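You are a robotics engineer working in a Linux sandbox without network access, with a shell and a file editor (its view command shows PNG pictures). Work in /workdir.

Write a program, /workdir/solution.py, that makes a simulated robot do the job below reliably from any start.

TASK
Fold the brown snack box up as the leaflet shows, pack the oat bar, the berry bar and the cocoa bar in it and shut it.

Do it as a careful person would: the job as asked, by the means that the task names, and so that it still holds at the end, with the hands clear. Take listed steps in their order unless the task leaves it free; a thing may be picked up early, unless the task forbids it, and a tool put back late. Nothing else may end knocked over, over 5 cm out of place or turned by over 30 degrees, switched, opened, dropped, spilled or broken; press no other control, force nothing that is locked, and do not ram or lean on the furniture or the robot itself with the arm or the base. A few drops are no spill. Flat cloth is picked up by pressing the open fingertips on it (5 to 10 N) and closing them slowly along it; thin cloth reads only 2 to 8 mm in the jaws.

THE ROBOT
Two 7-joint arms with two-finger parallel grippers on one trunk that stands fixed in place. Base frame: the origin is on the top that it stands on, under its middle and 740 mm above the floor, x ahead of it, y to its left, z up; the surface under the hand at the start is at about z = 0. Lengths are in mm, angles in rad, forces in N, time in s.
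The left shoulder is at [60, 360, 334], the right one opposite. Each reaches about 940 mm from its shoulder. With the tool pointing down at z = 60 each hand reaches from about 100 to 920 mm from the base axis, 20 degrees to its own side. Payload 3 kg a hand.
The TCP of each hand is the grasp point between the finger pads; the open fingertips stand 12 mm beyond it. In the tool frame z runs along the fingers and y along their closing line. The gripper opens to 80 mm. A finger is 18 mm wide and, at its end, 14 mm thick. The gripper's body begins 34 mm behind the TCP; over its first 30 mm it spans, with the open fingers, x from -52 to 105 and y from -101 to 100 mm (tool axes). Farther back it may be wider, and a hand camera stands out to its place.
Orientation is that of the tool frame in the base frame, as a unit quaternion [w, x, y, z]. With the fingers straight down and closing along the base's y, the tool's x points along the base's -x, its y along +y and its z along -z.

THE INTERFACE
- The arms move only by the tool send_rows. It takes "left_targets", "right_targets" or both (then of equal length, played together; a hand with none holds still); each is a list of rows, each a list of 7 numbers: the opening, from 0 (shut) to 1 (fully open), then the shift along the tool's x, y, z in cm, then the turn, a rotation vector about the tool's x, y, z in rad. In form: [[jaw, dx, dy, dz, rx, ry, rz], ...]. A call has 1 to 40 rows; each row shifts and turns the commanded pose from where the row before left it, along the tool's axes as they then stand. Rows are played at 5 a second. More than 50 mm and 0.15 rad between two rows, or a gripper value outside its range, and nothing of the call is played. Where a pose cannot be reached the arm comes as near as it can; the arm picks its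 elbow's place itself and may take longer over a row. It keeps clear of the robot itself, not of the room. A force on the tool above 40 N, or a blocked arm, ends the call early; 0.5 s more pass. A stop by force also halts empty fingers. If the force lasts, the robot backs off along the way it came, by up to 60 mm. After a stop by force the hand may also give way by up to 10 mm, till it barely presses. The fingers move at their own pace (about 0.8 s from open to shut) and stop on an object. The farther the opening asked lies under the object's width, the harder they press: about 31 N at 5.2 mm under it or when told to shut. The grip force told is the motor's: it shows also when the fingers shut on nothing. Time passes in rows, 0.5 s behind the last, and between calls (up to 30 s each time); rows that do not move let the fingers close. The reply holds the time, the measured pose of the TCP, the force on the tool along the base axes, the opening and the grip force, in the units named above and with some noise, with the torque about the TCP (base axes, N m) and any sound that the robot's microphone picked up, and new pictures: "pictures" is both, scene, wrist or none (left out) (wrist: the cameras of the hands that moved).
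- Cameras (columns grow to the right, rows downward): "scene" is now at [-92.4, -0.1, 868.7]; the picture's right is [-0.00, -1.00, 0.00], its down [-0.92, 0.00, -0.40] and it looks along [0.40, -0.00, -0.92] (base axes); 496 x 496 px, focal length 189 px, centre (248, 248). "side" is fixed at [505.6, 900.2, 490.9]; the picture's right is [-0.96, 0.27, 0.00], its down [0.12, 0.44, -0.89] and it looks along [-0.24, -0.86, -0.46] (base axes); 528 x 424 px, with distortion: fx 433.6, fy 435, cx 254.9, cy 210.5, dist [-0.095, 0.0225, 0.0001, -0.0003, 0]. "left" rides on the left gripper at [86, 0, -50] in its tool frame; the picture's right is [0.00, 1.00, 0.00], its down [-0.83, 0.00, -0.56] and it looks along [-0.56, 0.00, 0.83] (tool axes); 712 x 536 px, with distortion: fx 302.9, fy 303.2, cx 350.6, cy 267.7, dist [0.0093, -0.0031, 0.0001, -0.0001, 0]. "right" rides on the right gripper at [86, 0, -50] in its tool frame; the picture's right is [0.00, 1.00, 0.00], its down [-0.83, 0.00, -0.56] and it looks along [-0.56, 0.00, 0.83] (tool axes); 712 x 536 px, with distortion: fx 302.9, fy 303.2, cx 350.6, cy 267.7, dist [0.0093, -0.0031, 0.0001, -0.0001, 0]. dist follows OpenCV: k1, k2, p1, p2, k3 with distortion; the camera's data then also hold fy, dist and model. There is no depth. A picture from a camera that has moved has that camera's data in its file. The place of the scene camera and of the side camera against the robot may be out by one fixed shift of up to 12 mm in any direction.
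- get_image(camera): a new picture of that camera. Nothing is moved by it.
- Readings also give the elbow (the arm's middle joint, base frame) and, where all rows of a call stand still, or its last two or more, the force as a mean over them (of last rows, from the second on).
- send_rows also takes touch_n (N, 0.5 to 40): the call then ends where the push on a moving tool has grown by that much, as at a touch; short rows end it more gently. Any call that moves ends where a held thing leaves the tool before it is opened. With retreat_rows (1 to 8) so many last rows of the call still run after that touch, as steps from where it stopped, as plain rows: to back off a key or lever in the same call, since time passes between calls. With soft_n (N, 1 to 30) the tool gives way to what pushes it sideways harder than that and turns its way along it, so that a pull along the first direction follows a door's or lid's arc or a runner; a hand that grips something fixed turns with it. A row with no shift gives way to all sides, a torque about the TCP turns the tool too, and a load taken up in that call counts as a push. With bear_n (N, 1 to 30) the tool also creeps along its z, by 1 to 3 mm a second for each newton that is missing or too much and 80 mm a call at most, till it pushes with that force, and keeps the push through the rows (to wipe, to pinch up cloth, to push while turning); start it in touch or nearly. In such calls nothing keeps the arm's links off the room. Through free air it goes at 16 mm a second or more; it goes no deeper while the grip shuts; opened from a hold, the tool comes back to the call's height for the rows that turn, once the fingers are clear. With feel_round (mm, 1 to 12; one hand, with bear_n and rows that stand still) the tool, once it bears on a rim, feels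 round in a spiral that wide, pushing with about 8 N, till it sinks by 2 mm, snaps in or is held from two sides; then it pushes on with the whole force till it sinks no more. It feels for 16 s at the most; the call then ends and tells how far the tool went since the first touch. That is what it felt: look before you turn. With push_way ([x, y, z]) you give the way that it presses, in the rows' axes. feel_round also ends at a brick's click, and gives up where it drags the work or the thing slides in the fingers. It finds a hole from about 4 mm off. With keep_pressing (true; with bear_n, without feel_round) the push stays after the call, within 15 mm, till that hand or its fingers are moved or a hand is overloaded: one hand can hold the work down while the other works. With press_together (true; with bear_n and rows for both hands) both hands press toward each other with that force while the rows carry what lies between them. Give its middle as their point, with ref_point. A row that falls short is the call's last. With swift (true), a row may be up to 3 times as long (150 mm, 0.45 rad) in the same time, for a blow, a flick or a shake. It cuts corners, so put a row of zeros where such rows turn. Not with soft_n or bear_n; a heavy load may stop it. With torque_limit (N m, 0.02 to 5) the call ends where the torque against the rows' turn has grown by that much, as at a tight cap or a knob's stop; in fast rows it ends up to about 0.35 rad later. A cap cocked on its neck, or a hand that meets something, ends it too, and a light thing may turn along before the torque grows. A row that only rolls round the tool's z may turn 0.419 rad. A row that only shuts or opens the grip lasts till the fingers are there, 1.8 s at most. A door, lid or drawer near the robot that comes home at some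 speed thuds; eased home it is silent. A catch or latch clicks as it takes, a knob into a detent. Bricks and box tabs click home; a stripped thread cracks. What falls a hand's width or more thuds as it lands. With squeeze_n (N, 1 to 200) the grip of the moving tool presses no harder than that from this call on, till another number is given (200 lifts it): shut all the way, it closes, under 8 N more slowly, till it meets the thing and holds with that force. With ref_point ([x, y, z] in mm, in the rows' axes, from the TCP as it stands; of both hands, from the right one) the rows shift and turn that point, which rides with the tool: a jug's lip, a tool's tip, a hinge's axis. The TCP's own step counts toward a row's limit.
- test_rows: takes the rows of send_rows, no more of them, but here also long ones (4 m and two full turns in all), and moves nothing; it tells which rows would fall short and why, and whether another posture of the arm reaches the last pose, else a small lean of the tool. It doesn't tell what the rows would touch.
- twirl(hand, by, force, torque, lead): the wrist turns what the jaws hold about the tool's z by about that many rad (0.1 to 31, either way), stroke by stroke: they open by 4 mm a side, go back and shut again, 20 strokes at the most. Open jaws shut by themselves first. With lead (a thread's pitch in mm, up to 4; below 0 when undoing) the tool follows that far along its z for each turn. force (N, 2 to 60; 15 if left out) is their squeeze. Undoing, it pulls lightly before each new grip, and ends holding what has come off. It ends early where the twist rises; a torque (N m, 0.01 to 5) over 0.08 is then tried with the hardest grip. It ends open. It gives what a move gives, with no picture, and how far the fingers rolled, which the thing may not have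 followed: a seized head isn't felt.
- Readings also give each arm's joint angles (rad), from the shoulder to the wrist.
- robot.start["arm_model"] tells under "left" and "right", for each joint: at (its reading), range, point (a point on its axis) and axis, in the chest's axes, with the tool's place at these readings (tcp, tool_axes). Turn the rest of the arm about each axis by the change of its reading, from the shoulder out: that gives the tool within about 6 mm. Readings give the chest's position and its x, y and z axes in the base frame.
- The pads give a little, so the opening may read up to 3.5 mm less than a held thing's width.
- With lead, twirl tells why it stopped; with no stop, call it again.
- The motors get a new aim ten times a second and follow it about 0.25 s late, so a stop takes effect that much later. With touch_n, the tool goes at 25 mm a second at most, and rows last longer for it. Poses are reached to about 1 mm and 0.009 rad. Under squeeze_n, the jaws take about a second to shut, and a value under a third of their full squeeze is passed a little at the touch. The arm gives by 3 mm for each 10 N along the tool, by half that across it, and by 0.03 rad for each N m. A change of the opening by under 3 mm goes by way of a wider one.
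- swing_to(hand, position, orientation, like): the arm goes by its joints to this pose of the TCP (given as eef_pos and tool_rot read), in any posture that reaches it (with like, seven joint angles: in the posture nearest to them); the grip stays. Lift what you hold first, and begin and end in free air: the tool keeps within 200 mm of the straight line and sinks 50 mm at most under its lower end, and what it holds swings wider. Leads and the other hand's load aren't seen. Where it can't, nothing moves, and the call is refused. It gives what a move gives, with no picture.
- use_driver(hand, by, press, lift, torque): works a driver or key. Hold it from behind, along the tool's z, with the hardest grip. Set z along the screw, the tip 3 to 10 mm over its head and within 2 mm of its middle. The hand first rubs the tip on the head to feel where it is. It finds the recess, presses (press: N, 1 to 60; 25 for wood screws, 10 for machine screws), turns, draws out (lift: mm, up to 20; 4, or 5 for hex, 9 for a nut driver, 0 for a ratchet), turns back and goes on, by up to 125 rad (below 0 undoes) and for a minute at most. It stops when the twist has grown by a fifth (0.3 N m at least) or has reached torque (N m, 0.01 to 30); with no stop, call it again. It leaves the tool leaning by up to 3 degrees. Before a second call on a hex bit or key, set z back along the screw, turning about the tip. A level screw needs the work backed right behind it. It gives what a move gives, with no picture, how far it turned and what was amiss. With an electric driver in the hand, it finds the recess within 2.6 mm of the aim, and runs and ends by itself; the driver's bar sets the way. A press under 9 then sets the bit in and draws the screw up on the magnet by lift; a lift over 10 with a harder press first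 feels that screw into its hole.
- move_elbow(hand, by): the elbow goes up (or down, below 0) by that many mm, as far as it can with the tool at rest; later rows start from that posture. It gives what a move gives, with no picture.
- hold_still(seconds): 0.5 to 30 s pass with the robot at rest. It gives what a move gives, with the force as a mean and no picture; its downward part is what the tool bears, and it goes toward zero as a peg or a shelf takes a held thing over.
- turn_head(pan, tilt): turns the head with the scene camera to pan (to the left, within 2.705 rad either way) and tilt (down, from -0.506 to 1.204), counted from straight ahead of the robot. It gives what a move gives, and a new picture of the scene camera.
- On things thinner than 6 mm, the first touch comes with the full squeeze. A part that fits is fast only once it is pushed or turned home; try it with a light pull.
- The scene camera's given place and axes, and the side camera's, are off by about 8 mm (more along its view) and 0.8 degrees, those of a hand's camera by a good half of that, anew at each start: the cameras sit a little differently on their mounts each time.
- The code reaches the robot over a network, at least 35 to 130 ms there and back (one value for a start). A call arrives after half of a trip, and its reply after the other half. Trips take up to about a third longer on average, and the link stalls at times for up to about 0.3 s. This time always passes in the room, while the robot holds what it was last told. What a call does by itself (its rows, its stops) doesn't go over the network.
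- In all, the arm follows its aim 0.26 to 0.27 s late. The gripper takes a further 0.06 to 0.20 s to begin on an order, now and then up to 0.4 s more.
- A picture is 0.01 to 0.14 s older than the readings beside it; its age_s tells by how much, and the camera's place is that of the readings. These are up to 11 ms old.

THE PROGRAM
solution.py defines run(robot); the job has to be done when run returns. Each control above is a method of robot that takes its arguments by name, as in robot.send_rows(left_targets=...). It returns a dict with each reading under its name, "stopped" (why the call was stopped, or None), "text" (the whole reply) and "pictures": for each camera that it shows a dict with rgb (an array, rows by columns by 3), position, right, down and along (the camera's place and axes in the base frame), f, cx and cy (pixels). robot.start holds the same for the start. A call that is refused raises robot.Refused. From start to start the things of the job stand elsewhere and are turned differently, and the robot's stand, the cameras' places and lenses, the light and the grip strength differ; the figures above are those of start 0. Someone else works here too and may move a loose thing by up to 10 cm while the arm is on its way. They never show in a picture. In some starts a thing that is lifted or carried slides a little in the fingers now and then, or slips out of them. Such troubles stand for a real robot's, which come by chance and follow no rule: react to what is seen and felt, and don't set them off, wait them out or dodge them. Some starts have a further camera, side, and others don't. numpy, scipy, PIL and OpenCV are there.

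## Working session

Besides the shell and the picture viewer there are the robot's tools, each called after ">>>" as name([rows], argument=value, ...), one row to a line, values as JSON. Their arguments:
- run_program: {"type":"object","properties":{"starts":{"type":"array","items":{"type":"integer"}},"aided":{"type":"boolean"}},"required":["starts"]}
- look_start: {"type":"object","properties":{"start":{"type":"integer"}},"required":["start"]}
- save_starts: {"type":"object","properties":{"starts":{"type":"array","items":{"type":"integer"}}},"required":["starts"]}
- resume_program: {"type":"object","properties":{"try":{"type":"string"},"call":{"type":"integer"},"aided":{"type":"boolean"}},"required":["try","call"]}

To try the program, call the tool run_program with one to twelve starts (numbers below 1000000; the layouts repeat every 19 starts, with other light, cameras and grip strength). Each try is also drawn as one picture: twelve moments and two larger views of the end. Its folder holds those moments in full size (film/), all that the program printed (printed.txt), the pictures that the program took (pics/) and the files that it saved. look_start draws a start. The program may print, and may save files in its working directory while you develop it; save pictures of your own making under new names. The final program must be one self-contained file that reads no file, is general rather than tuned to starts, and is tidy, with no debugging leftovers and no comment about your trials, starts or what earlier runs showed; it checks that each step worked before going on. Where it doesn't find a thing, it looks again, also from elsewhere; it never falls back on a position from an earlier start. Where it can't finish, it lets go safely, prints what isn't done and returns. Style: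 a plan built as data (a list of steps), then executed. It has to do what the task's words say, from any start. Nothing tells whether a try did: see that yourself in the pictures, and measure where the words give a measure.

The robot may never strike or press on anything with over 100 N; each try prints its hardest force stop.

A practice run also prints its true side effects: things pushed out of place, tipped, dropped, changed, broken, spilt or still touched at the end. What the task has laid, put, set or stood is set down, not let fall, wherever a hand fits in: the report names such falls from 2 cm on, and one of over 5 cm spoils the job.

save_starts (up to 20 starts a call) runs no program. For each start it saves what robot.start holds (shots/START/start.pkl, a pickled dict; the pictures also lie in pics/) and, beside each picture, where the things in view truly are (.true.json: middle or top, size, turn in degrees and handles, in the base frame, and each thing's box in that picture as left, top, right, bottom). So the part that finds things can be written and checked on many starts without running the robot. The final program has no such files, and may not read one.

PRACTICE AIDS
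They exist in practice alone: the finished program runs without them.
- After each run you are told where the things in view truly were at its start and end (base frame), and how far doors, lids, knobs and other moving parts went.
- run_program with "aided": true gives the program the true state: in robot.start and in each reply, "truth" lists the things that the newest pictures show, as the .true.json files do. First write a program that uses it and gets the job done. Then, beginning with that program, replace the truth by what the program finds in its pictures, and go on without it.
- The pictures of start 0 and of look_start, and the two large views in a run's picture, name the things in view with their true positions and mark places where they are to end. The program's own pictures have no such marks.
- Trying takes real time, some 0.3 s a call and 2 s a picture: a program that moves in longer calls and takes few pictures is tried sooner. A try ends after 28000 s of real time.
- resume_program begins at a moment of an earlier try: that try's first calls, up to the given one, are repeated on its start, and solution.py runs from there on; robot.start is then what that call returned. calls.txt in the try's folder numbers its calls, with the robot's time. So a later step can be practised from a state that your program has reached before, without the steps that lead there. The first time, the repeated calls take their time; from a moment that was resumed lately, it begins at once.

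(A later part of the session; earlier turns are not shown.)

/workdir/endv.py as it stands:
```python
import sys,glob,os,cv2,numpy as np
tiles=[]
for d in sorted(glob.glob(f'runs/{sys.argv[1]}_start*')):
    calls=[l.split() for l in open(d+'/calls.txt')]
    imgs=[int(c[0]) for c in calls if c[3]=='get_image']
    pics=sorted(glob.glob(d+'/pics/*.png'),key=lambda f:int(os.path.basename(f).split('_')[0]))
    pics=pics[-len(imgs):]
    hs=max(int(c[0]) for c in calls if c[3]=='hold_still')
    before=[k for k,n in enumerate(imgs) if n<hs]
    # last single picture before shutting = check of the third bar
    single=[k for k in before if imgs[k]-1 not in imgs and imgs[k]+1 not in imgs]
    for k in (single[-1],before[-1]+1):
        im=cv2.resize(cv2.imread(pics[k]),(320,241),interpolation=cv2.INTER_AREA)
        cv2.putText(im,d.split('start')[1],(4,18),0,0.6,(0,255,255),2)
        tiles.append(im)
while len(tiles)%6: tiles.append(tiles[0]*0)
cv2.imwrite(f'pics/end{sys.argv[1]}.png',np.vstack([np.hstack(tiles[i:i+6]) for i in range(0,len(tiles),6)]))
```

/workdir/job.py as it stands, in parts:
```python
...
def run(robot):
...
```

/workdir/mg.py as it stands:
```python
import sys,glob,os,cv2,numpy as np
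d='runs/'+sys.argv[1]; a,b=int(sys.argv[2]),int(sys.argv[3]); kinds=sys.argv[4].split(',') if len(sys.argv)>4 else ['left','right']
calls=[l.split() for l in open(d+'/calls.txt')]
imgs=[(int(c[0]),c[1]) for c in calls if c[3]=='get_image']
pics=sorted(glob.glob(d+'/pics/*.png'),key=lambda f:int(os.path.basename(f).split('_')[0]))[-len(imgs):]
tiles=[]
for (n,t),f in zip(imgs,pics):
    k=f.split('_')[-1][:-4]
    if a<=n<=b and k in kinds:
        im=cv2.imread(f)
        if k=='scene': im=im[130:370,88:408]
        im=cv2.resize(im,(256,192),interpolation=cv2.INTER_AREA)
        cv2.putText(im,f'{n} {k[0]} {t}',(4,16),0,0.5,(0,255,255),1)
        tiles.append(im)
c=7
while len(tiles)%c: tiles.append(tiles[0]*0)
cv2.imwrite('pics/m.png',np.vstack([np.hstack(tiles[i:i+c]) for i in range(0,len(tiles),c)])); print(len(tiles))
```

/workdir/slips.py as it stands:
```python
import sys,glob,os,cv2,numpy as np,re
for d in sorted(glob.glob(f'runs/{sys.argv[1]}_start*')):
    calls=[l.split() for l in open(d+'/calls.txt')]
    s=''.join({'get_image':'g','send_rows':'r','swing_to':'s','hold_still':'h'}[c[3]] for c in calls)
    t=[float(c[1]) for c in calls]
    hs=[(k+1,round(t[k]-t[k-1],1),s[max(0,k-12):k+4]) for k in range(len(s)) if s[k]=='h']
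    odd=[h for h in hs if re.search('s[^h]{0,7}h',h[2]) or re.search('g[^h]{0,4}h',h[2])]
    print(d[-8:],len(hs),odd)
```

View /workdir/pics/m160.png

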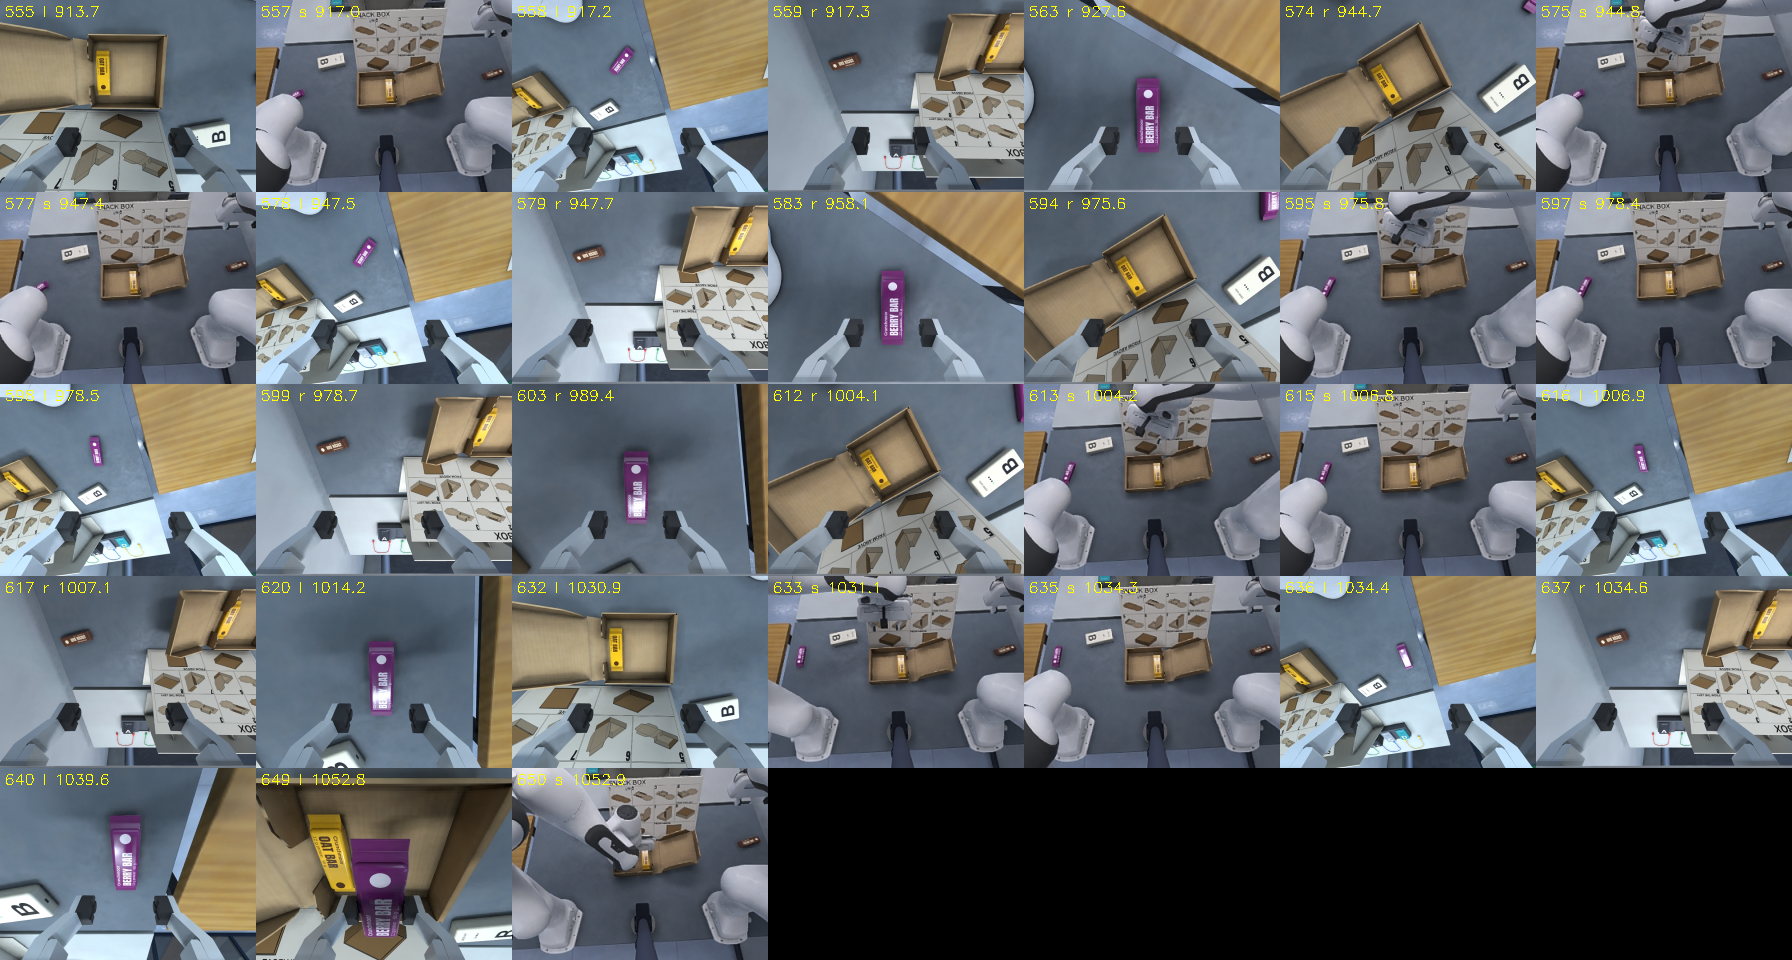

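View /workdir/pics/m162.png

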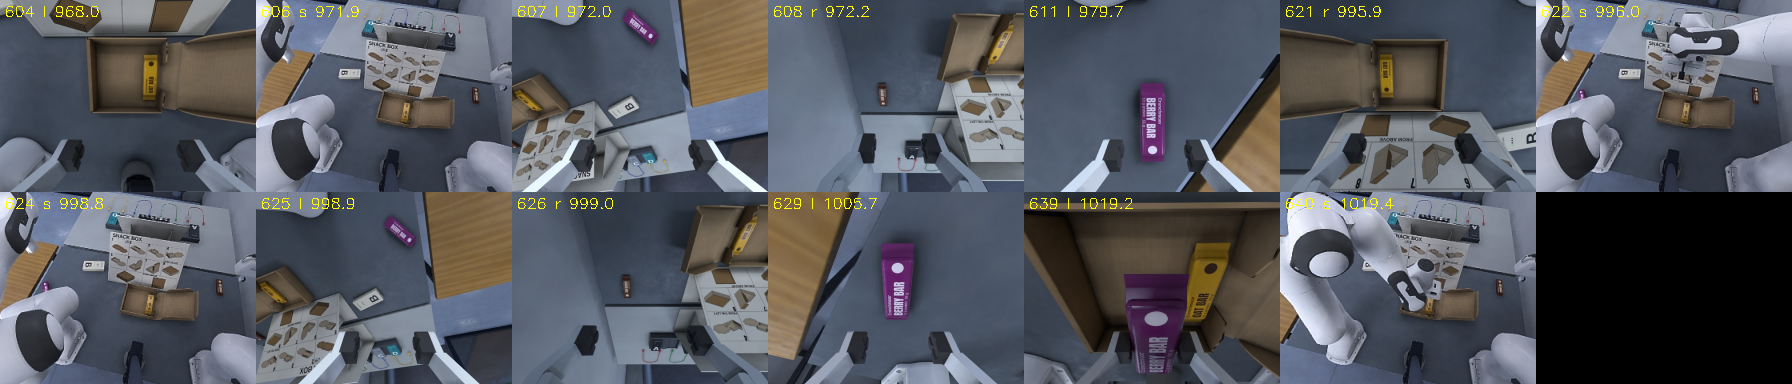

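>>> run_program(starts=[152,153,154,155,156,157,158])

```text
start 152: the program ran to its end; ended at 1177 s after 692 calls; force stops 1, the hardest at 43 N; side effects: none; picture: runs/121_start152/film.png
truly, at the start (base frame, mm): brown snack box middle [191.0, -192.0, 2.0], turned 169.0 degrees; oat bar middle [277.0, 389.0, 10.0], turned 148.0 degrees; brown snack box inside top [191.0, -194.0, 3.0], turned 169.0 degrees; berry bar middle [452.0, 433.0, 10.0], turned 47.0 degrees; cocoa bar middle [421.0, -520.0, 10.0], turned -11.0 degrees; charging chart middle [761.0, -50.0, 133.0], turned 90.0 degrees; leaflet middle [461.0, -100.0, 133.0], turned -82.0 degrees; battery pack middle [500.0, 270.0, 13.0], turned -168.0 degrees; brown snack box left side middle [299.0, -213.0, 2.0], turned to 0.0 degrees (shut 90.0, open 0.0); brown snack box left front ear middle [322.0, -98.0, 2.0], turned to -0.0 degrees (shut 90.0, open 0.0); brown snack box left back ear middle [277.0, -326.0, 2.0], turned to 0.0 degrees (shut 90.0, open 0.0)
truly, at the end (base frame, mm): brown snack box middle [231.0, 39.0, 2.0], turned -179.0 degrees; oat bar middle [233.0, -26.0, 13.0], turned -179.0 degrees; brown snack box inside top [231.0, 37.0, 3.0], turned -179.0 degrees; berry bar middle [231.0, 12.0, 13.0], turned 1.0 degrees; cocoa bar middle [233.0, 75.0, 13.0], turned 1.0 degrees; leaflet middle [464.0, -100.0, 133.0], turned -82.0 degrees
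truly, parts that move: brown snack box left side turns from 90 (shut) to 0 (open) degrees: 0 at the start, 0 to 139.1 on the way, 89.4 at the end; brown snack box left front ear turns from 90 (shut) to 0 (open) degrees: -0 at the start, -9.7 to 164.3 on the way, 89.6 at the end; brown snack box left back ear turns from 90 (shut) to 0 (open) degrees: 0 at the start, -9.7 to 157.4 on the way, 89.4 at the end; brown snack box left lid wing turns from 90 (shut) to 0 (open) degrees: 0 at the start, 0 to 158 on the way, 92.7 at the end; brown snack box back wall turns from 90 (shut) to 0 (open) degrees: -0 at the start, -0.1 to 90.5 on the way, 87.2 at the end; brown snack box lid turns from 90 (shut) to 0 (open) degrees: 0 at the start, -1.8 to 91.9 on the way, 91.9 at the end; brown snack box lid flap turns from 90 (shut) to 0 (open) degrees: 0 at the start, 0 to 107.9 on the way, 87.5 at the end; brown snack box inner wall turns from 90 (shut) to 0 (open) degrees: 0 at the start, 0 to 108.2 on the way, 92.8 at the end

start 153: the program ran to its end; ended at 1271 s after 751 calls; force stops 2, the hardest at 40 N; side effects: none; picture: runs/121_start153/film.png
truly, at the start (base frame, mm): brown snack box middle [40.0, 192.0, 2.0], turned -179.0 degrees; oat bar middle [264.0, 520.0, 10.0], turned 140.0 degrees; brown snack box inside top [40.0, 191.0, 3.0], turned -179.0 degrees; berry bar middle [388.0, 611.0, 10.0], turned 80.0 degrees; cocoa bar middle [271.0, -205.0, 10.0], turned 15.0 degrees; battery pack middle [450.0, 420.0, 13.0], turned -168.0 degrees; charging chart middle [711.0, 100.0, 133.0], turned 90.0 degrees; leaflet middle [402.0, 109.0, 133.0], turned -86.0 degrees; brown snack box left front ear middle [148.0, 312.0, 2.0],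 turned to -0.0 degrees (shut 90.0, open 0.0)
truly, at the end (base frame, mm): brown snack box middle [184.0, 37.0, 2.0], turned 180.0 degrees; oat bar middle [185.0, -29.0, 13.0], turned 0.0 degrees; brown snack box inside top [184.0, 35.0, 3.0], turned 180.0 degrees; berry bar middle [186.0, 12.0, 13.0], turned 0.0 degrees; battery pack middle [450.0, 420.0, 13.0], turned -168.0 degrees
truly, parts that move: brown snack box left front ear turns from 90 (shut) to 0 (open) degrees: -0 at the start, -12.7 to 161.6 on the way, 89.6 at the end; brown snack box left back ear turns from 90 (shut) to 0 (open) degrees: 0 at the start, -12.6 to 158.6 on the way, 89.4 at the end; brown snack box left side turns from 90 (shut) to 0 (open) degrees: 0 at the start, 0 to 140.6 on the way, 89.2 at the end; brown snack box left lid wing turns from 90 (shut) to 0 (open) degrees: 0 at the start, 0 to 157.4 on the way, 93 at the end; brown snack box back wall turns from 90 (shut) to 0 (open) degrees: -0 at the start, -0.7 to 90.5 on the way, 87.3 at the end; brown snack box lid turns from 90 (shut) to 0 (open) degrees: 0 at the start, -1.9 to 92.1 on the way, 92.1 at the end; brown snack box lid flap turns from 90 (shut) to 0 (open) degrees: 0 at the start, 0 to 105.2 on the way, 87.4 at the end; brown snack box right back ear turns from 90 (shut) to 0 (open) degrees: 0 at the start, -47.8 to 157 on the way, 89.4 at the end

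start 154: the program ran to its end; ended at 1245 s after 767 calls; force stops 1, the hardest at 47 N; side effects: none; picture: runs/121_start154/film.png
truly, at the start (base frame, mm): brown snack box middle [191.0, -168.0, 2.0], turned 161.0 degrees; oat bar middle [339.0, 349.0, 10.0], turned -95.0 degrees; brown snack box inside top [190.0, -169.0, 3.0], turned 161.0 degrees; berry bar middle [497.0, 340.0, 10.0], turned 172.0 degrees; cocoa bar middle [483.0, -441.0, 10.0], turned -13.0 degrees; leaflet middle [477.0, -139.0, 133.0], turned -93.0 degrees; battery pack middle [500.0, 170.0, 13.0], turned -168.0 degrees; brown snack box left side middle [295.0, -203.0, 2.0], turned to 0.0 degrees (shut 90.0, open 0.0); charging chart middle [761.0, -150.0, 133.0], turned 90.0 degrees; brown snack box left front ear middle [333.0, -92.0, 2.0], turned to -0.0 degrees (shut 90.0, open 0.0); brown snack box left back ear middle [258.0, -312.0, 2.0], turned to 0.0 degrees (shut 90.0, open 0.0); brown snack box left lid wing middle [212.0, -416.0, 2.0], turned to 0.0 degrees (shut 90.0, open 0.0); brown snack box front wall middle [228.0, -58.0, 2.0], turned to -0.0 degrees (shut 90.0, open 0.0); brown snack box inner wall middle [245.0, -8.0, 2.0], turned to 0.0 degrees (shut 90.0, open 0.0); brown snack box back wall middle [154.0, -277.0, 2.0], turned to -0.0 degrees (shut 90.0, open 0.0); brown snack box wall top middle [236.0, -33.0, 2.0], turned to -0.0 degrees (shut 90.0, open 0.0)
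truly, at the end (base frame, mm): brown snack box middle [266.0, 40.0, 2.0], turned -179.0 degrees; oat bar middle [266.0, -23.0, 13.0], turned -179.0 degrees; brown snack box inside top [266.0, 38.0, 3.0], turned -179.0 degrees; berry bar middle [267.0, 14.0, 13.0], turned -179.0 degrees; cocoa bar middle [266.0, 76.0, 13.0], turned 1.0 degrees; leaflet middle [479.0, -141.0, 133.0], turned -93.0 degrees; espresso lid middle [114.0, 682.0, 7.0], turned 27.0 degrees
truly, parts that move: brown snack box left side turns from 90 (shut) to 0 (open) degrees: 0 at the start, 0 to 139.1 on the way, 89.5 at the end; brown snack box left front ear turns from 90 (shut) to 0 (open) degrees: -0 at the start, -9.5 to 168.3 on the way, 89.6 at the end; brown snack box left back ear turns from 90 (shut) to 0 (open) degrees: 0 at the start, -9.5 to 155.1 on the way, 89.4 at the end; brown snack box left lid wing turns from 90 (shut) to 0 (open) degrees: 0 at the start, 0 to 159.5 on the way, 94.2 at the end; brown snack box front wall turns from 90 (shut) to 0 (open) degrees: -0 at the start, -0 to 90.6 on the way, 89.4 at the end; brown snack box inner wall turns from 90 (shut) to 0 (open) degrees: 0 at the start, 0 to 107.1 on the way, 92.1 at the end; brown snack box back wall turns from 90 (shut) to 0 (open) degrees: -0 at the start, -0.3 to 90.5 on the way, 87.3 at the end; brown snack box wall top turns from 90 (shut) to 0 (open) degrees: -0 at the start, -0.3 to 97.3 on the way, 87.1 at the end

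start 155: the program ran to its end; ended at 1166 s after 694 calls; force stops 0; side effects: none; picture: runs/121_start155/film.png
truly, at the start (base frame, mm): brown snack box middle [163.0, 128.0, 2.0], turned 167.0 degrees; oat bar middle [401.0, 259.0, 10.0], turned -98.0 degrees; brown snack box inside top [163.0, 126.0, 3.0], turned 167.0 degrees; berry bar middle [277.0, 475.0, 10.0], turned -148.0 degrees; cocoa bar middle [487.0, -386.0, 10.0], turned -80.0 degrees; charging chart middle [761.0, 50.0, 133.0], turned 90.0 degrees; leaflet middle [473.0, -60.0, 133.0], turned -96.0 degrees; battery pack middle [500.0, 370.0, 13.0], turned -168.0 degrees; brown snack box inner wall middle [200.0, 292.0, 2.0], turned to 0.0 degrees (shut 90.0, open 0.0); brown snack box left front ear middle [296.0, 218.0, 2.0], turned to -0.0 degrees (shut 90.0, open 0.0); brown snack box wall top middle [195.0, 267.0, 2.0], turned to -0.0 degrees (shut 90.0, open 0.0); brown snack box front wall middle [189.0, 240.0, 2.0], turned to -0.0 degrees (shut 90.0, open 0.0); battery pack middle [960.0, -260.0, 28.0], turned 90.0 degrees
truly, at the end (base frame, mm): brown snack box middle [250.0, 41.0, 2.0], turned -180.0 degrees; oat bar middle [253.0, -22.0, 13.0], turned 0.0 degrees; brown snack box inside top [250.0, 40.0, 3.0], turned -180.0 degrees; berry bar middle [247.0, 15.0, 13.0], turned 0.0 degrees; cocoa bar middle [250.0, 77.0, 13.0], turned 0.0 degrees
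truly, parts that move: brown snack box inner wall turns from 90 (shut) to 0 (open) degrees: 0 at the start, 0 to 109.9 on the way, 93.1 at the end; brown snack box left front ear turns from 90 (shut) to 0 (open) degrees: -0 at the start, -9.8 to 157 on the way, 89.6 at the end; brown snack box wall top turns from 90 (shut) to 0 (open) degrees: -0 at the start, -0.3 to 97.4 on the way, 86 at the end; brown snack box front wall turns from 90 (shut) to 0 (open) degrees: -0 at the start, -0.1 to 90.6 on the way, 89.4 at the end; brown snack box left back ear turns from 90 (shut) to 0 (open) degrees: 0 at the start, -9.8 to 156.1 on the way, 89.4 at the end; brown snack box left side turns from 90 (shut) to 0 (open) degrees: 0 at the start, 0 to 139.2 on the way, 89.2 at the end; brown snack box left lid wing turns from 90 (shut) to 0 (open) degrees: 0 at the start, 0 to 158.8 on the way, 93.6 at the end; brown snack box back wall turns from 90 (shut) to 0 (open) degrees: -0 at the start, -0.1 to 90.5 on the way, 87.3 at the end

start 156: the program ran to its end; ended at 1104 s after 688 calls; force stops 0; side effects: none; picture: runs/121_start156/film.png
truly, at the start (base frame, mm): brown snack box middle [197.0, -119.0, 2.0], turned 143.0 degrees; oat bar middle [551.0, 444.0, 10.0], turned 60.0 degrees; brown snack box inside top [195.0, -120.0, 3.0], turned 143.0 degrees; berry bar middle [327.0, 366.0, 10.0], turned -175.0 degrees; cocoa bar middle [438.0, -478.0, 10.0], turned 58.0 degrees; battery pack middle [500.0, 270.0, 13.0], turned -168.0 degrees; charging chart middle [761.0, -50.0, 133.0], turned 90.0 degrees; leaflet middle [500.0, -62.0, 133.0], turned -91.0 degrees; battery pack middle [960.0, 260.0, 28.0], turned 90.0 degrees; battery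 pack middle [960.0, 150.0, 28.0], turned 90.0 degrees
truly, at the end (base frame, mm): brown snack box middle [297.0, 43.0, 2.0], turned -180.0 degrees; oat bar middle [296.0, -19.0, 13.0], turned 0.0 degrees; brown snack box inside top [297.0, 41.0, 3.0], turned -180.0 degrees; berry bar middle [299.0, 18.0, 13.0], turned -180.0 degrees; cocoa bar middle [295.0, 78.0, 13.0], turned 180.0 degrees
truly, parts that move: brown snack box left back ear turns from 90 (shut) to 0 (open) degrees: 0 at the start, -9 to 157.1 on the way, 89.4 at the end; brown snack box left lid wing turns from 90 (shut) to 0 (open) degrees: 0 at the start, 0 to 158.9 on the way, 93.8 at the end; brown snack box left side turns from 90 (shut) to 0 (open) degrees: 0 at the start, 0 to 138.8 on the way, 89.2 at the end; brown snack box left front ear turns from 90 (shut) to 0 (open) degrees: -0 at the start, -9 to 157.2 on the way, 89.6 at the end; brown snack box inner wall turns from 90 (shut) to 0 (open) degrees: 0 at the start, 0 to 109.7 on the way, 91.8 at the end; brown snack box wall top turns from 90 (shut) to 0 (open) degrees: -0 at the start, -0.3 to 97.2 on the way, 87.3 at the end; brown snack box front wall turns from 90 (shut) to 0 (open) degrees: -0 at the start, -0.1 to 90.6 on the way, 89.4 at the end; brown snack box right front ear turns from 90 (shut) to 0 (open) degrees: -0 at the start, -9.3 to 156.1 on the way, 89.6 at the end

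start 157: the program ran to its end; ended at 1094 s after 692 calls; force stops 0; side effects: none; picture: runs/121_start157/film.png
truly, at the start (base frame, mm): brown snack box middle [106.0, -195.0, 2.0], turned -174.0 degrees; oat bar middle [311.0, -134.0, 10.0], turned -123.0 degrees; brown snack box inside top [106.0, -197.0, 3.0], turned -174.0 degrees; berry bar middle [266.0, 200.0, 10.0], turned -150.0 degrees; cocoa bar middle [534.0, -467.0, 10.0], turned 150.0 degrees; leaflet middle [484.0, -136.0, 133.0], turned -88.0 degrees; charging chart middle [761.0, -150.0, 133.0], turned 90.0 degrees; brown snack box left lid wing middle [228.0, -413.0, 2.0], turned to 0.0 degrees (shut 90.0, open 0.0); battery pack middle [500.0, 170.0, 13.0], turned -168.0 degrees; brown snack box left back ear middle [227.0, -299.0, 2.0], turned to 0.0 degrees (shut 90.0, open 0.0); brown snack box lid flap middle [138.0, -525.0, 2.0], turned to 0.0 degrees (shut 90.0, open 0.0); brown snack box lid middle [128.0, -420.0, 2.0], turned to 0.0 degrees (shut 90.0, open 0.0); brown snack box left side middle [216.0, -185.0, 2.0], turned to 0.0 degrees (shut 90.0, open 0.0); brown snack box left front ear middle [204.0, -68.0, 2.0], turned to -0.0 degrees (shut 90.0, open 0.0)
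truly, at the end (base frame, mm): brown snack box middle [277.0, 42.0, 2.0], turned -180.0 degrees; oat bar middle [281.0, -24.0, 13.0], turned 0.0 degrees; brown snack box inside top [277.0, 40.0, 3.0], turned -180.0 degrees; berry bar middle [273.0, 15.0, 13.0], turned -180.0 degrees; cocoa bar middle [275.0, 77.0, 13.0], turned -179.0 degrees; leaflet middle [487.0, -135.0, 133.0], turned -88.0 degrees
truly, parts that move: brown snack box left lid wing turns from 90 (shut) to 0 (open) degrees: 0 at the start, 0 to 160.9 on the way, 94.9 at the end; brown snack box left back ear turns from 90 (shut) to 0 (open) degrees: 0 at the start, -13.6 to 155.8 on the way, 89.4 at the end; brown snack box lid flap turns from 90 (shut) to 0 (open) degrees: 0 at the start, 0 to 107 on the way, 87 at the end; brown snack box lid turns from 90 (shut) to 0 (open) degrees: 0 at the start, -1.9 to 92.5 on the way, 92.5 at the end; brown snack box left side turns from 90 (shut) to 0 (open) degrees: 0 at the start, 0 to 141 on the way, 89.6 at the end; brown snack box left front ear turns from 90 (shut) to 0 (open) degrees: -0 at the start, -13.6 to 156.5 on the way, 89.6 at the end; brown snack box back wall turns from 90 (shut) to 0 (open) degrees: -0 at the start, -0.3 to 90.5 on the way, 87.3 at the end; brown snack box front wall turns from 90 (shut) to 0 (open) degrees: -0 at the start, -0 to 90.6 on the way, 89.4 at the end

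start 158: the program ran to its end; ended at 1167 s after 735 calls; force stops 1, the hardest at 40 N; side effects: none; picture: runs/121_start158/film.png
truly, at the start (base frame, mm): brown snack box middle [120.0, -201.0, 2.0], turned -176.0 degrees; oat bar middle [157.0, 238.0, 10.0], turned -24.0 degrees; brown snack box inside top [120.0, -203.0, 3.0], turned -176.0 degrees; berry bar middle [320.0, 275.0, 10.0], turned -8.0 degrees; cocoa bar middle [426.0, -661.0, 10.0], turned -60.0 degrees; charging chart middle [711.0, -200.0, 133.0], turned 90.0 degrees; leaflet middle [388.0, -236.0, 133.0], turned -83.0 degrees; brown snack box left lid wing middle [237.0, -421.0, 2.0], turned to 0.0 degrees (shut 90.0, open 0.0); battery pack middle [450.0, 120.0, 13.0], turned -168.0 degrees; brown snack box left back ear middle [238.0, -307.0, 2.0], turned to 0.0 degrees (shut 90.0, open 0.0); brown snack box lid middle [137.0, -426.0, 2.0], turned to 0.0 degrees (shut 90.0, open 0.0); brown snack box lid flap middle [144.0, -531.0, 2.0], turned to 0.0 degrees (shut 90.0, open 0.0); brown snack box back wall middle [128.0, -316.0, 2.0], turned to -0.0 degrees (shut 90.0, open 0.0); brown snack box left side middle [230.0, -193.0, 2.0], turned to 0.0 degrees (shut 90.0, open 0.0); battery pack middle [910.0, 0.0, 28.0], turned 90.0 degrees; brown snack box left front ear middle [221.0, -76.0, 2.0], turned to -0.0 degrees (shut 90.0, open 0.0)
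truly, at the end (base frame, mm): brown snack box middle [159.0, 43.0, 2.0], turned -180.0 degrees; oat bar middle [161.0, -19.0, 13.0], turned -179.0 degrees; brown snack box inside top [159.0, 42.0, 3.0], turned -180.0 degrees; berry bar middle [158.0, 17.0, 13.0], turned -179.0 degrees; leaflet middle [385.0, -234.0, 133.0], turned -83.0 degrees; espresso lid middle [166.0, 731.0, 7.0], turned -59.0 degrees
truly, parts that move: brown snack box left lid wing turns from 90 (shut) to 0 (open) degrees: 0 at the start, 0 to 159.9 on the way, 94.5 at the end; brown snack box left back ear turns from 90 (shut) to 0 (open) degrees: 0 at the start, -10.8 to 157.7 on the way, 89.4 at the end; brown snack box lid turns from 90 (shut) to 0 (open) degrees: 0 at the start, -2.7 to 92.7 on the way, 92.7 at the end; brown snack box lid flap turns from 90 (shut) to 0 (open) degrees: 0 at the start, 0 to 106.1 on the way, 86.9 at the end; brown snack box back wall turns from 90 (shut) to 0 (open) degrees: -0 at the start, -0.7 to 90.5 on the way, 87.3 at the end; brown snack box left side turns from 90 (shut) to 0 (open) degrees: 0 at the start, 0 to 139.7 on the way, 89.5 at the end; brown snack box left front ear turns from 90 (shut) to 0 (open) degrees: -0 at the start, -10.8 to 155.5 on the way, 89.6 at the end; brown snack box front wall turns from 90 (shut) to 0 (open) degrees: -0 at the start, -0.1 to 90.6 on the way, 89.4 at the end
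```

```bash
cd /workdir; cmp solution.py old/c12/solution_b.py && echo "solution = b"; for d in runs/121_start*; do echo "$d printed: [$(cat $d/printed.txt 2>/dev/null)]"; done; python endv.py 121; python slips.py 121; grep -n "#" solution.py | grep -i -E "start [0-9]|trial|earlier|debug|todo|run [0-9]|layout"
```

```text
solution = b
runs/121_start152 printed: []
runs/121_start153 printed: []
runs/121_start154 printed: []
runs/121_start155 printed: []
runs/121_start156 printed: []
runs/121_start157 printed: []
runs/121_start158 printed: []
start152 12 [(194, 1.6, 'ggrssggrrrrrhrrr'), (279, 1.7, 'rssssggrrrrrhrrr'), (393, 10.7, 'grrrrrgsgrrrhrrr')]
start153 12 [(229, 1.6, 'rssrsggrrrrrhrrr'), (251, 1.6, 'srsssggrrrrrhrrr'), (308, 1.6, 'rssssggrrrrrhrrr'), (420, 10.6, 'rrrrrggsgrrrhrrr')]
start154 14 [(66, 1.6, 'ggrsssgrrrrshrrs'), (240, 1.6, 'ggrssggrrrrrhrrr'), (324, 1.6, 'rssssggrrrrrhrrr'), (438, 10.6, 'grrrrrgsgrrrhrrr'), (601, 1.6, 'gsgggrsgrrrrhrss')]
start155 12 [(200, 1.7, 'srsssggrrrrrhrrr'), (262, 1.6, 'rssssggrrrrrhrrr'), (368, 10.6, 'grrrrrgsgrrrhrrr')]
start156 13 [(185, 1.6, 'ggrssggrrrrrhrrr'), (246, 1.5, 'rsrssggrrrrrhrrr'), (366, 10.5, 'grrrrrgsgrrrhrrr'), (538, 1.6, 'gsgggrsgrrrrhrsr')]
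start157 12 [(209, 1.5, 'ggrssggrrrrrhrrr'), (231, 1.6, 'srsssggrrrrrhrrr'), (269, 1.5, 'rsrssggrrrrrhrrr'), (399, 10.5, 'grrrrrgsgrrrhrrr')]
start158 13 [(65, 1.5, 'sgggrssrgrrrhrrs'), (254, 1.6, 'srsrsggrrrrrhrrr'), (276, 1.6, 'srsssggrrrrrhrrr'), (336, 1.5, 'rssssggrrrrrhrrr'), (442, 10.6, 'grrrrrgsgrrrhrrr')]
```

View /workdir/pics/end121.png

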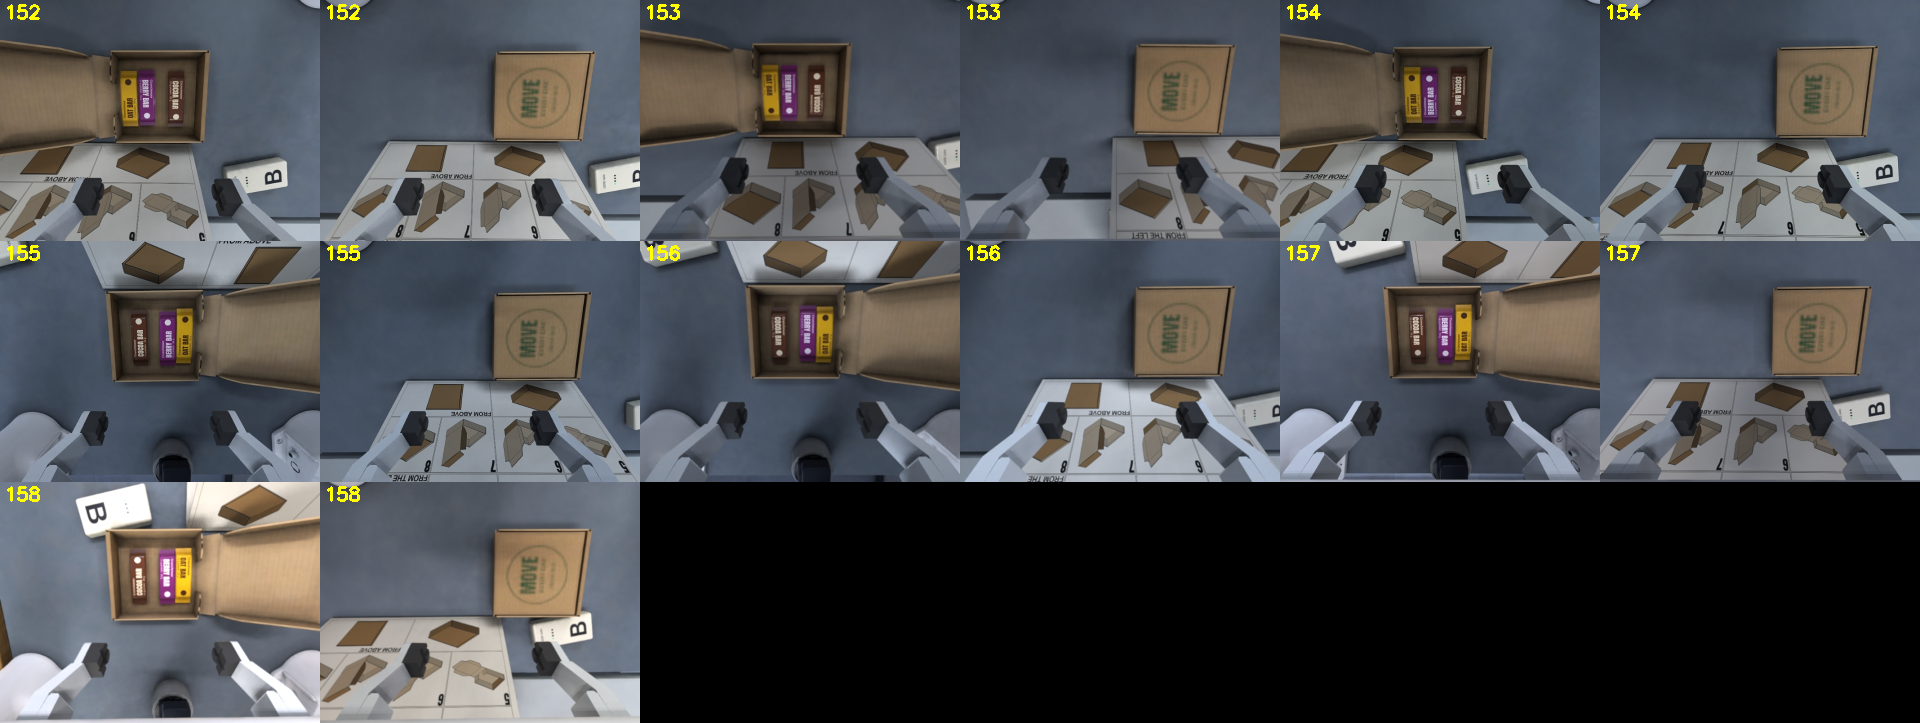

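```bash
cd /workdir && python - <<'E'
import subprocess,cv2,numpy as np
rows=[]
for r,n in (('154',66),('154',601),('156',538),('158',65)):
    subprocess.run(['python','mg.py',f'121_start{r}',str(n-14),str(n+17),'left,right,scene'],capture_output=True)
    im=cv2.imread('pics/m.png'); cv2.putText(im,r,(4,180),0,0.9,(0,0,255),2); rows.append(im)
    L=[l.split() for l in open(f'runs/121_start{r}/calls.txt')]
    print(r,[f"{L[k][0]}:{L[k][3][:5]}:{float(L[k][1])-float(L[k-1][1]):.1f}" for k in range(n-8,n+4)])
cv2.imwrite('pics/inc121.png',np.vstack(rows))
E
```

```text
154 ['59:swing:1.0', '60:get_i:0.1', '61:send_:1.1', '62:send_:2.2', '63:send_:2.2', '64:send_:1.3', '65:swing:1.1', '66:hold_:1.6', '67:send_:1.3', '68:send_:0.8', '69:swing:1.0', '70:swing:2.5']
154 ['594:send_:2.7', '595:swing:2.6', '596:get_i:0.1', '597:send_:1.7', '598:send_:2.2', '599:send_:2.1', '600:send_:2.7', '601:hold_:1.6', '602:send_:1.2', '603:swing:2.8', '604:swing:2.9', '605:get_i:0.1']
156 ['531:send_:2.9', '532:swing:3.0', '533:get_i:0.0', '534:send_:1.2', '535:send_:2.2', '536:send_:1.4', '537:send_:2.0', '538:hold_:1.6', '539:send_:1.2', '540:swing:2.9', '541:send_:1.2', '542:swing:2.6']
158 ['58:swing:2.2', '59:swing:2.3', '60:send_:2.3', '61:get_i:0.1', '62:send_:1.0', '63:send_:2.2', '64:send_:3.2', '65:hold_:1.5', '66:send_:1.2', '67:send_:1.0', '68:swing:2.2', '69:swing:2.0']
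```

View /workdir/pics/inc121.png

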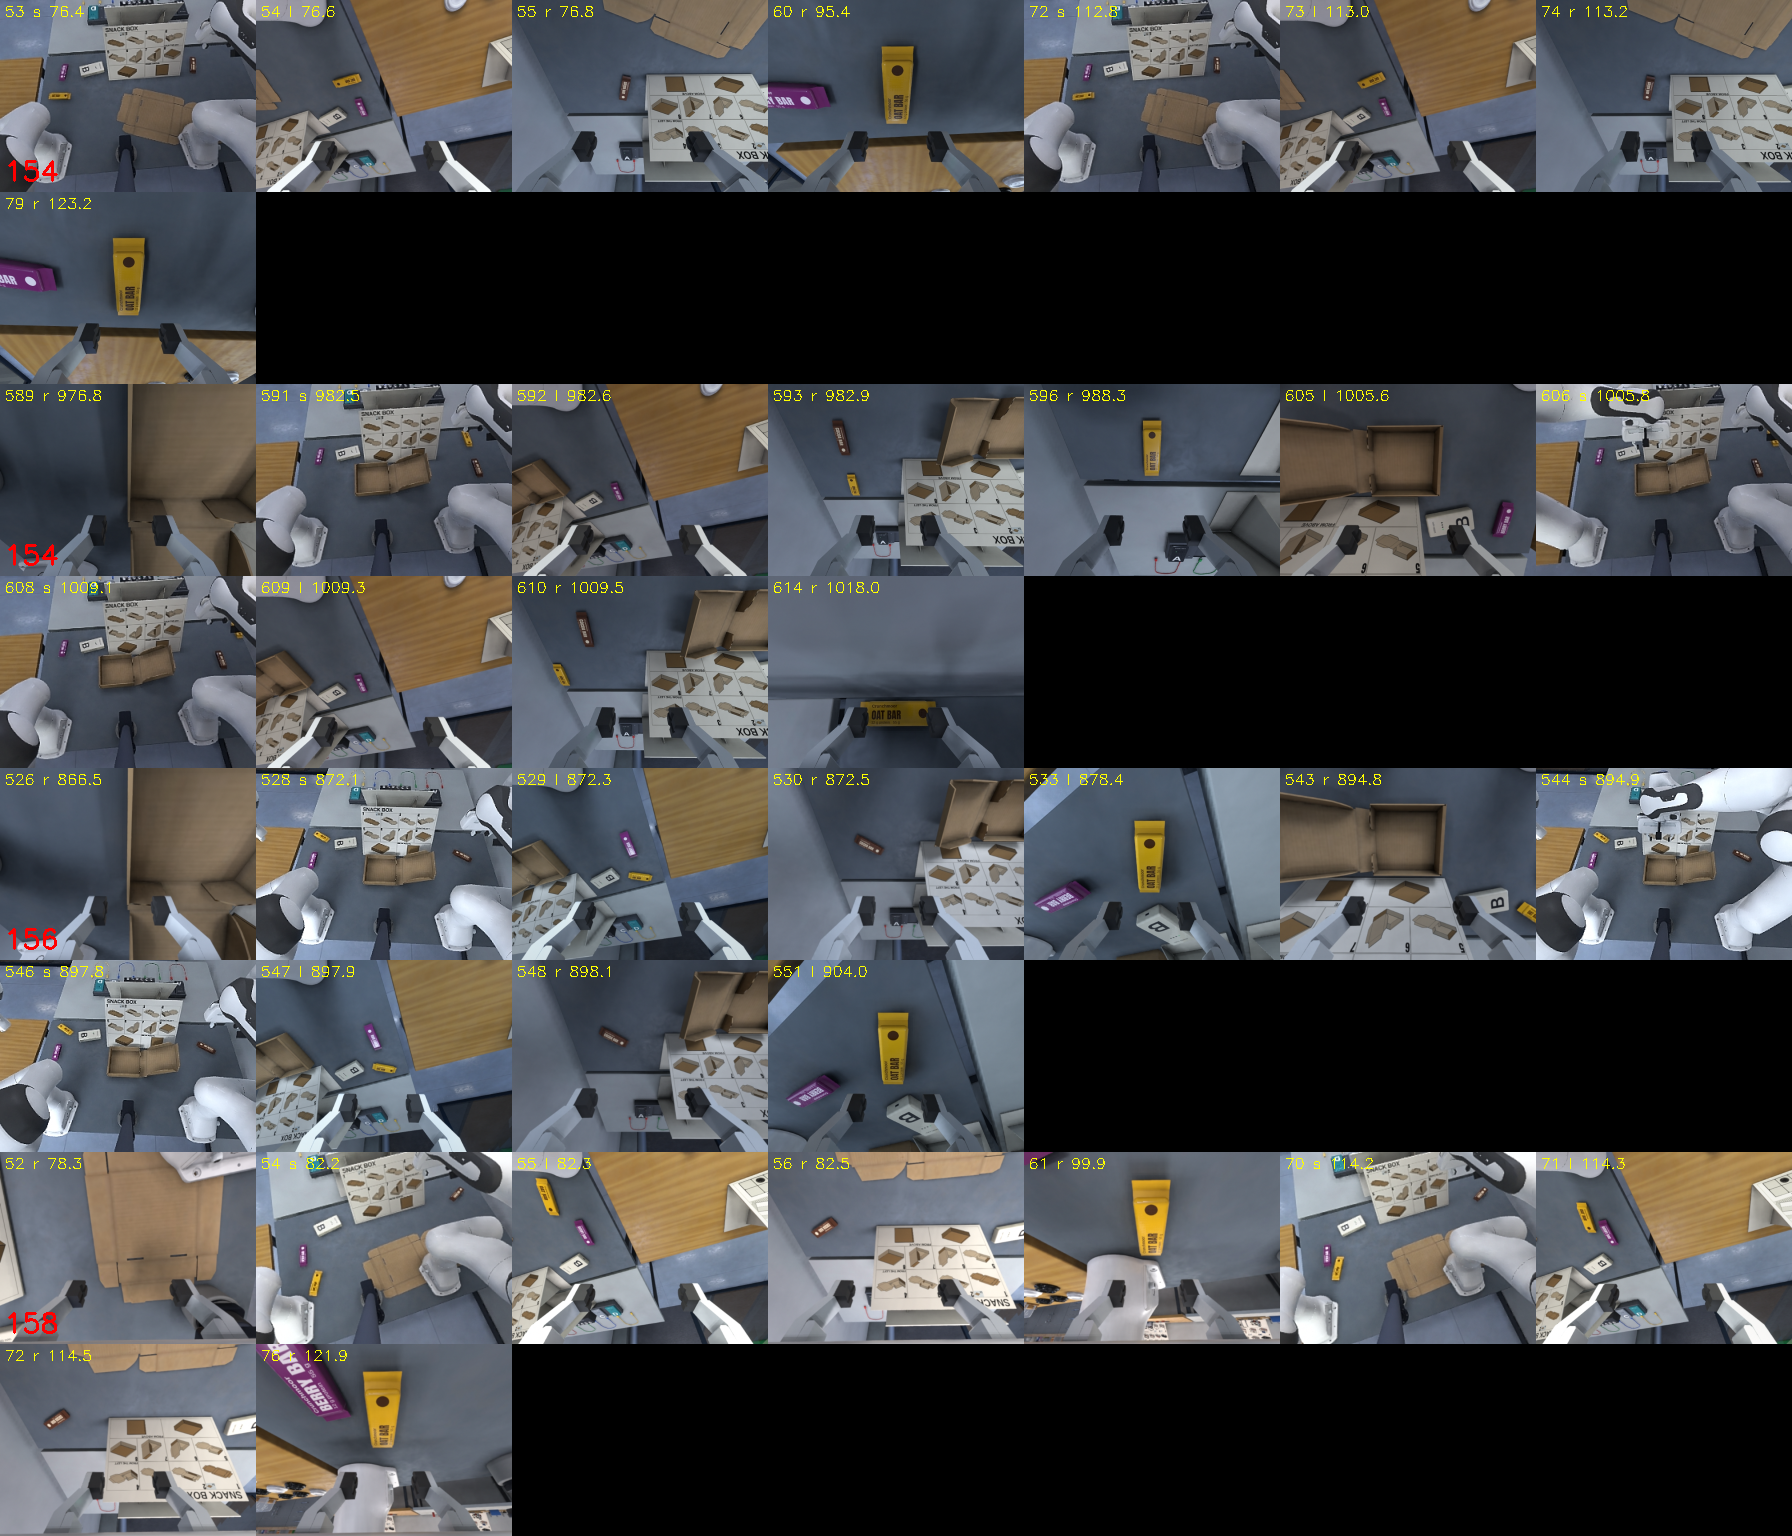

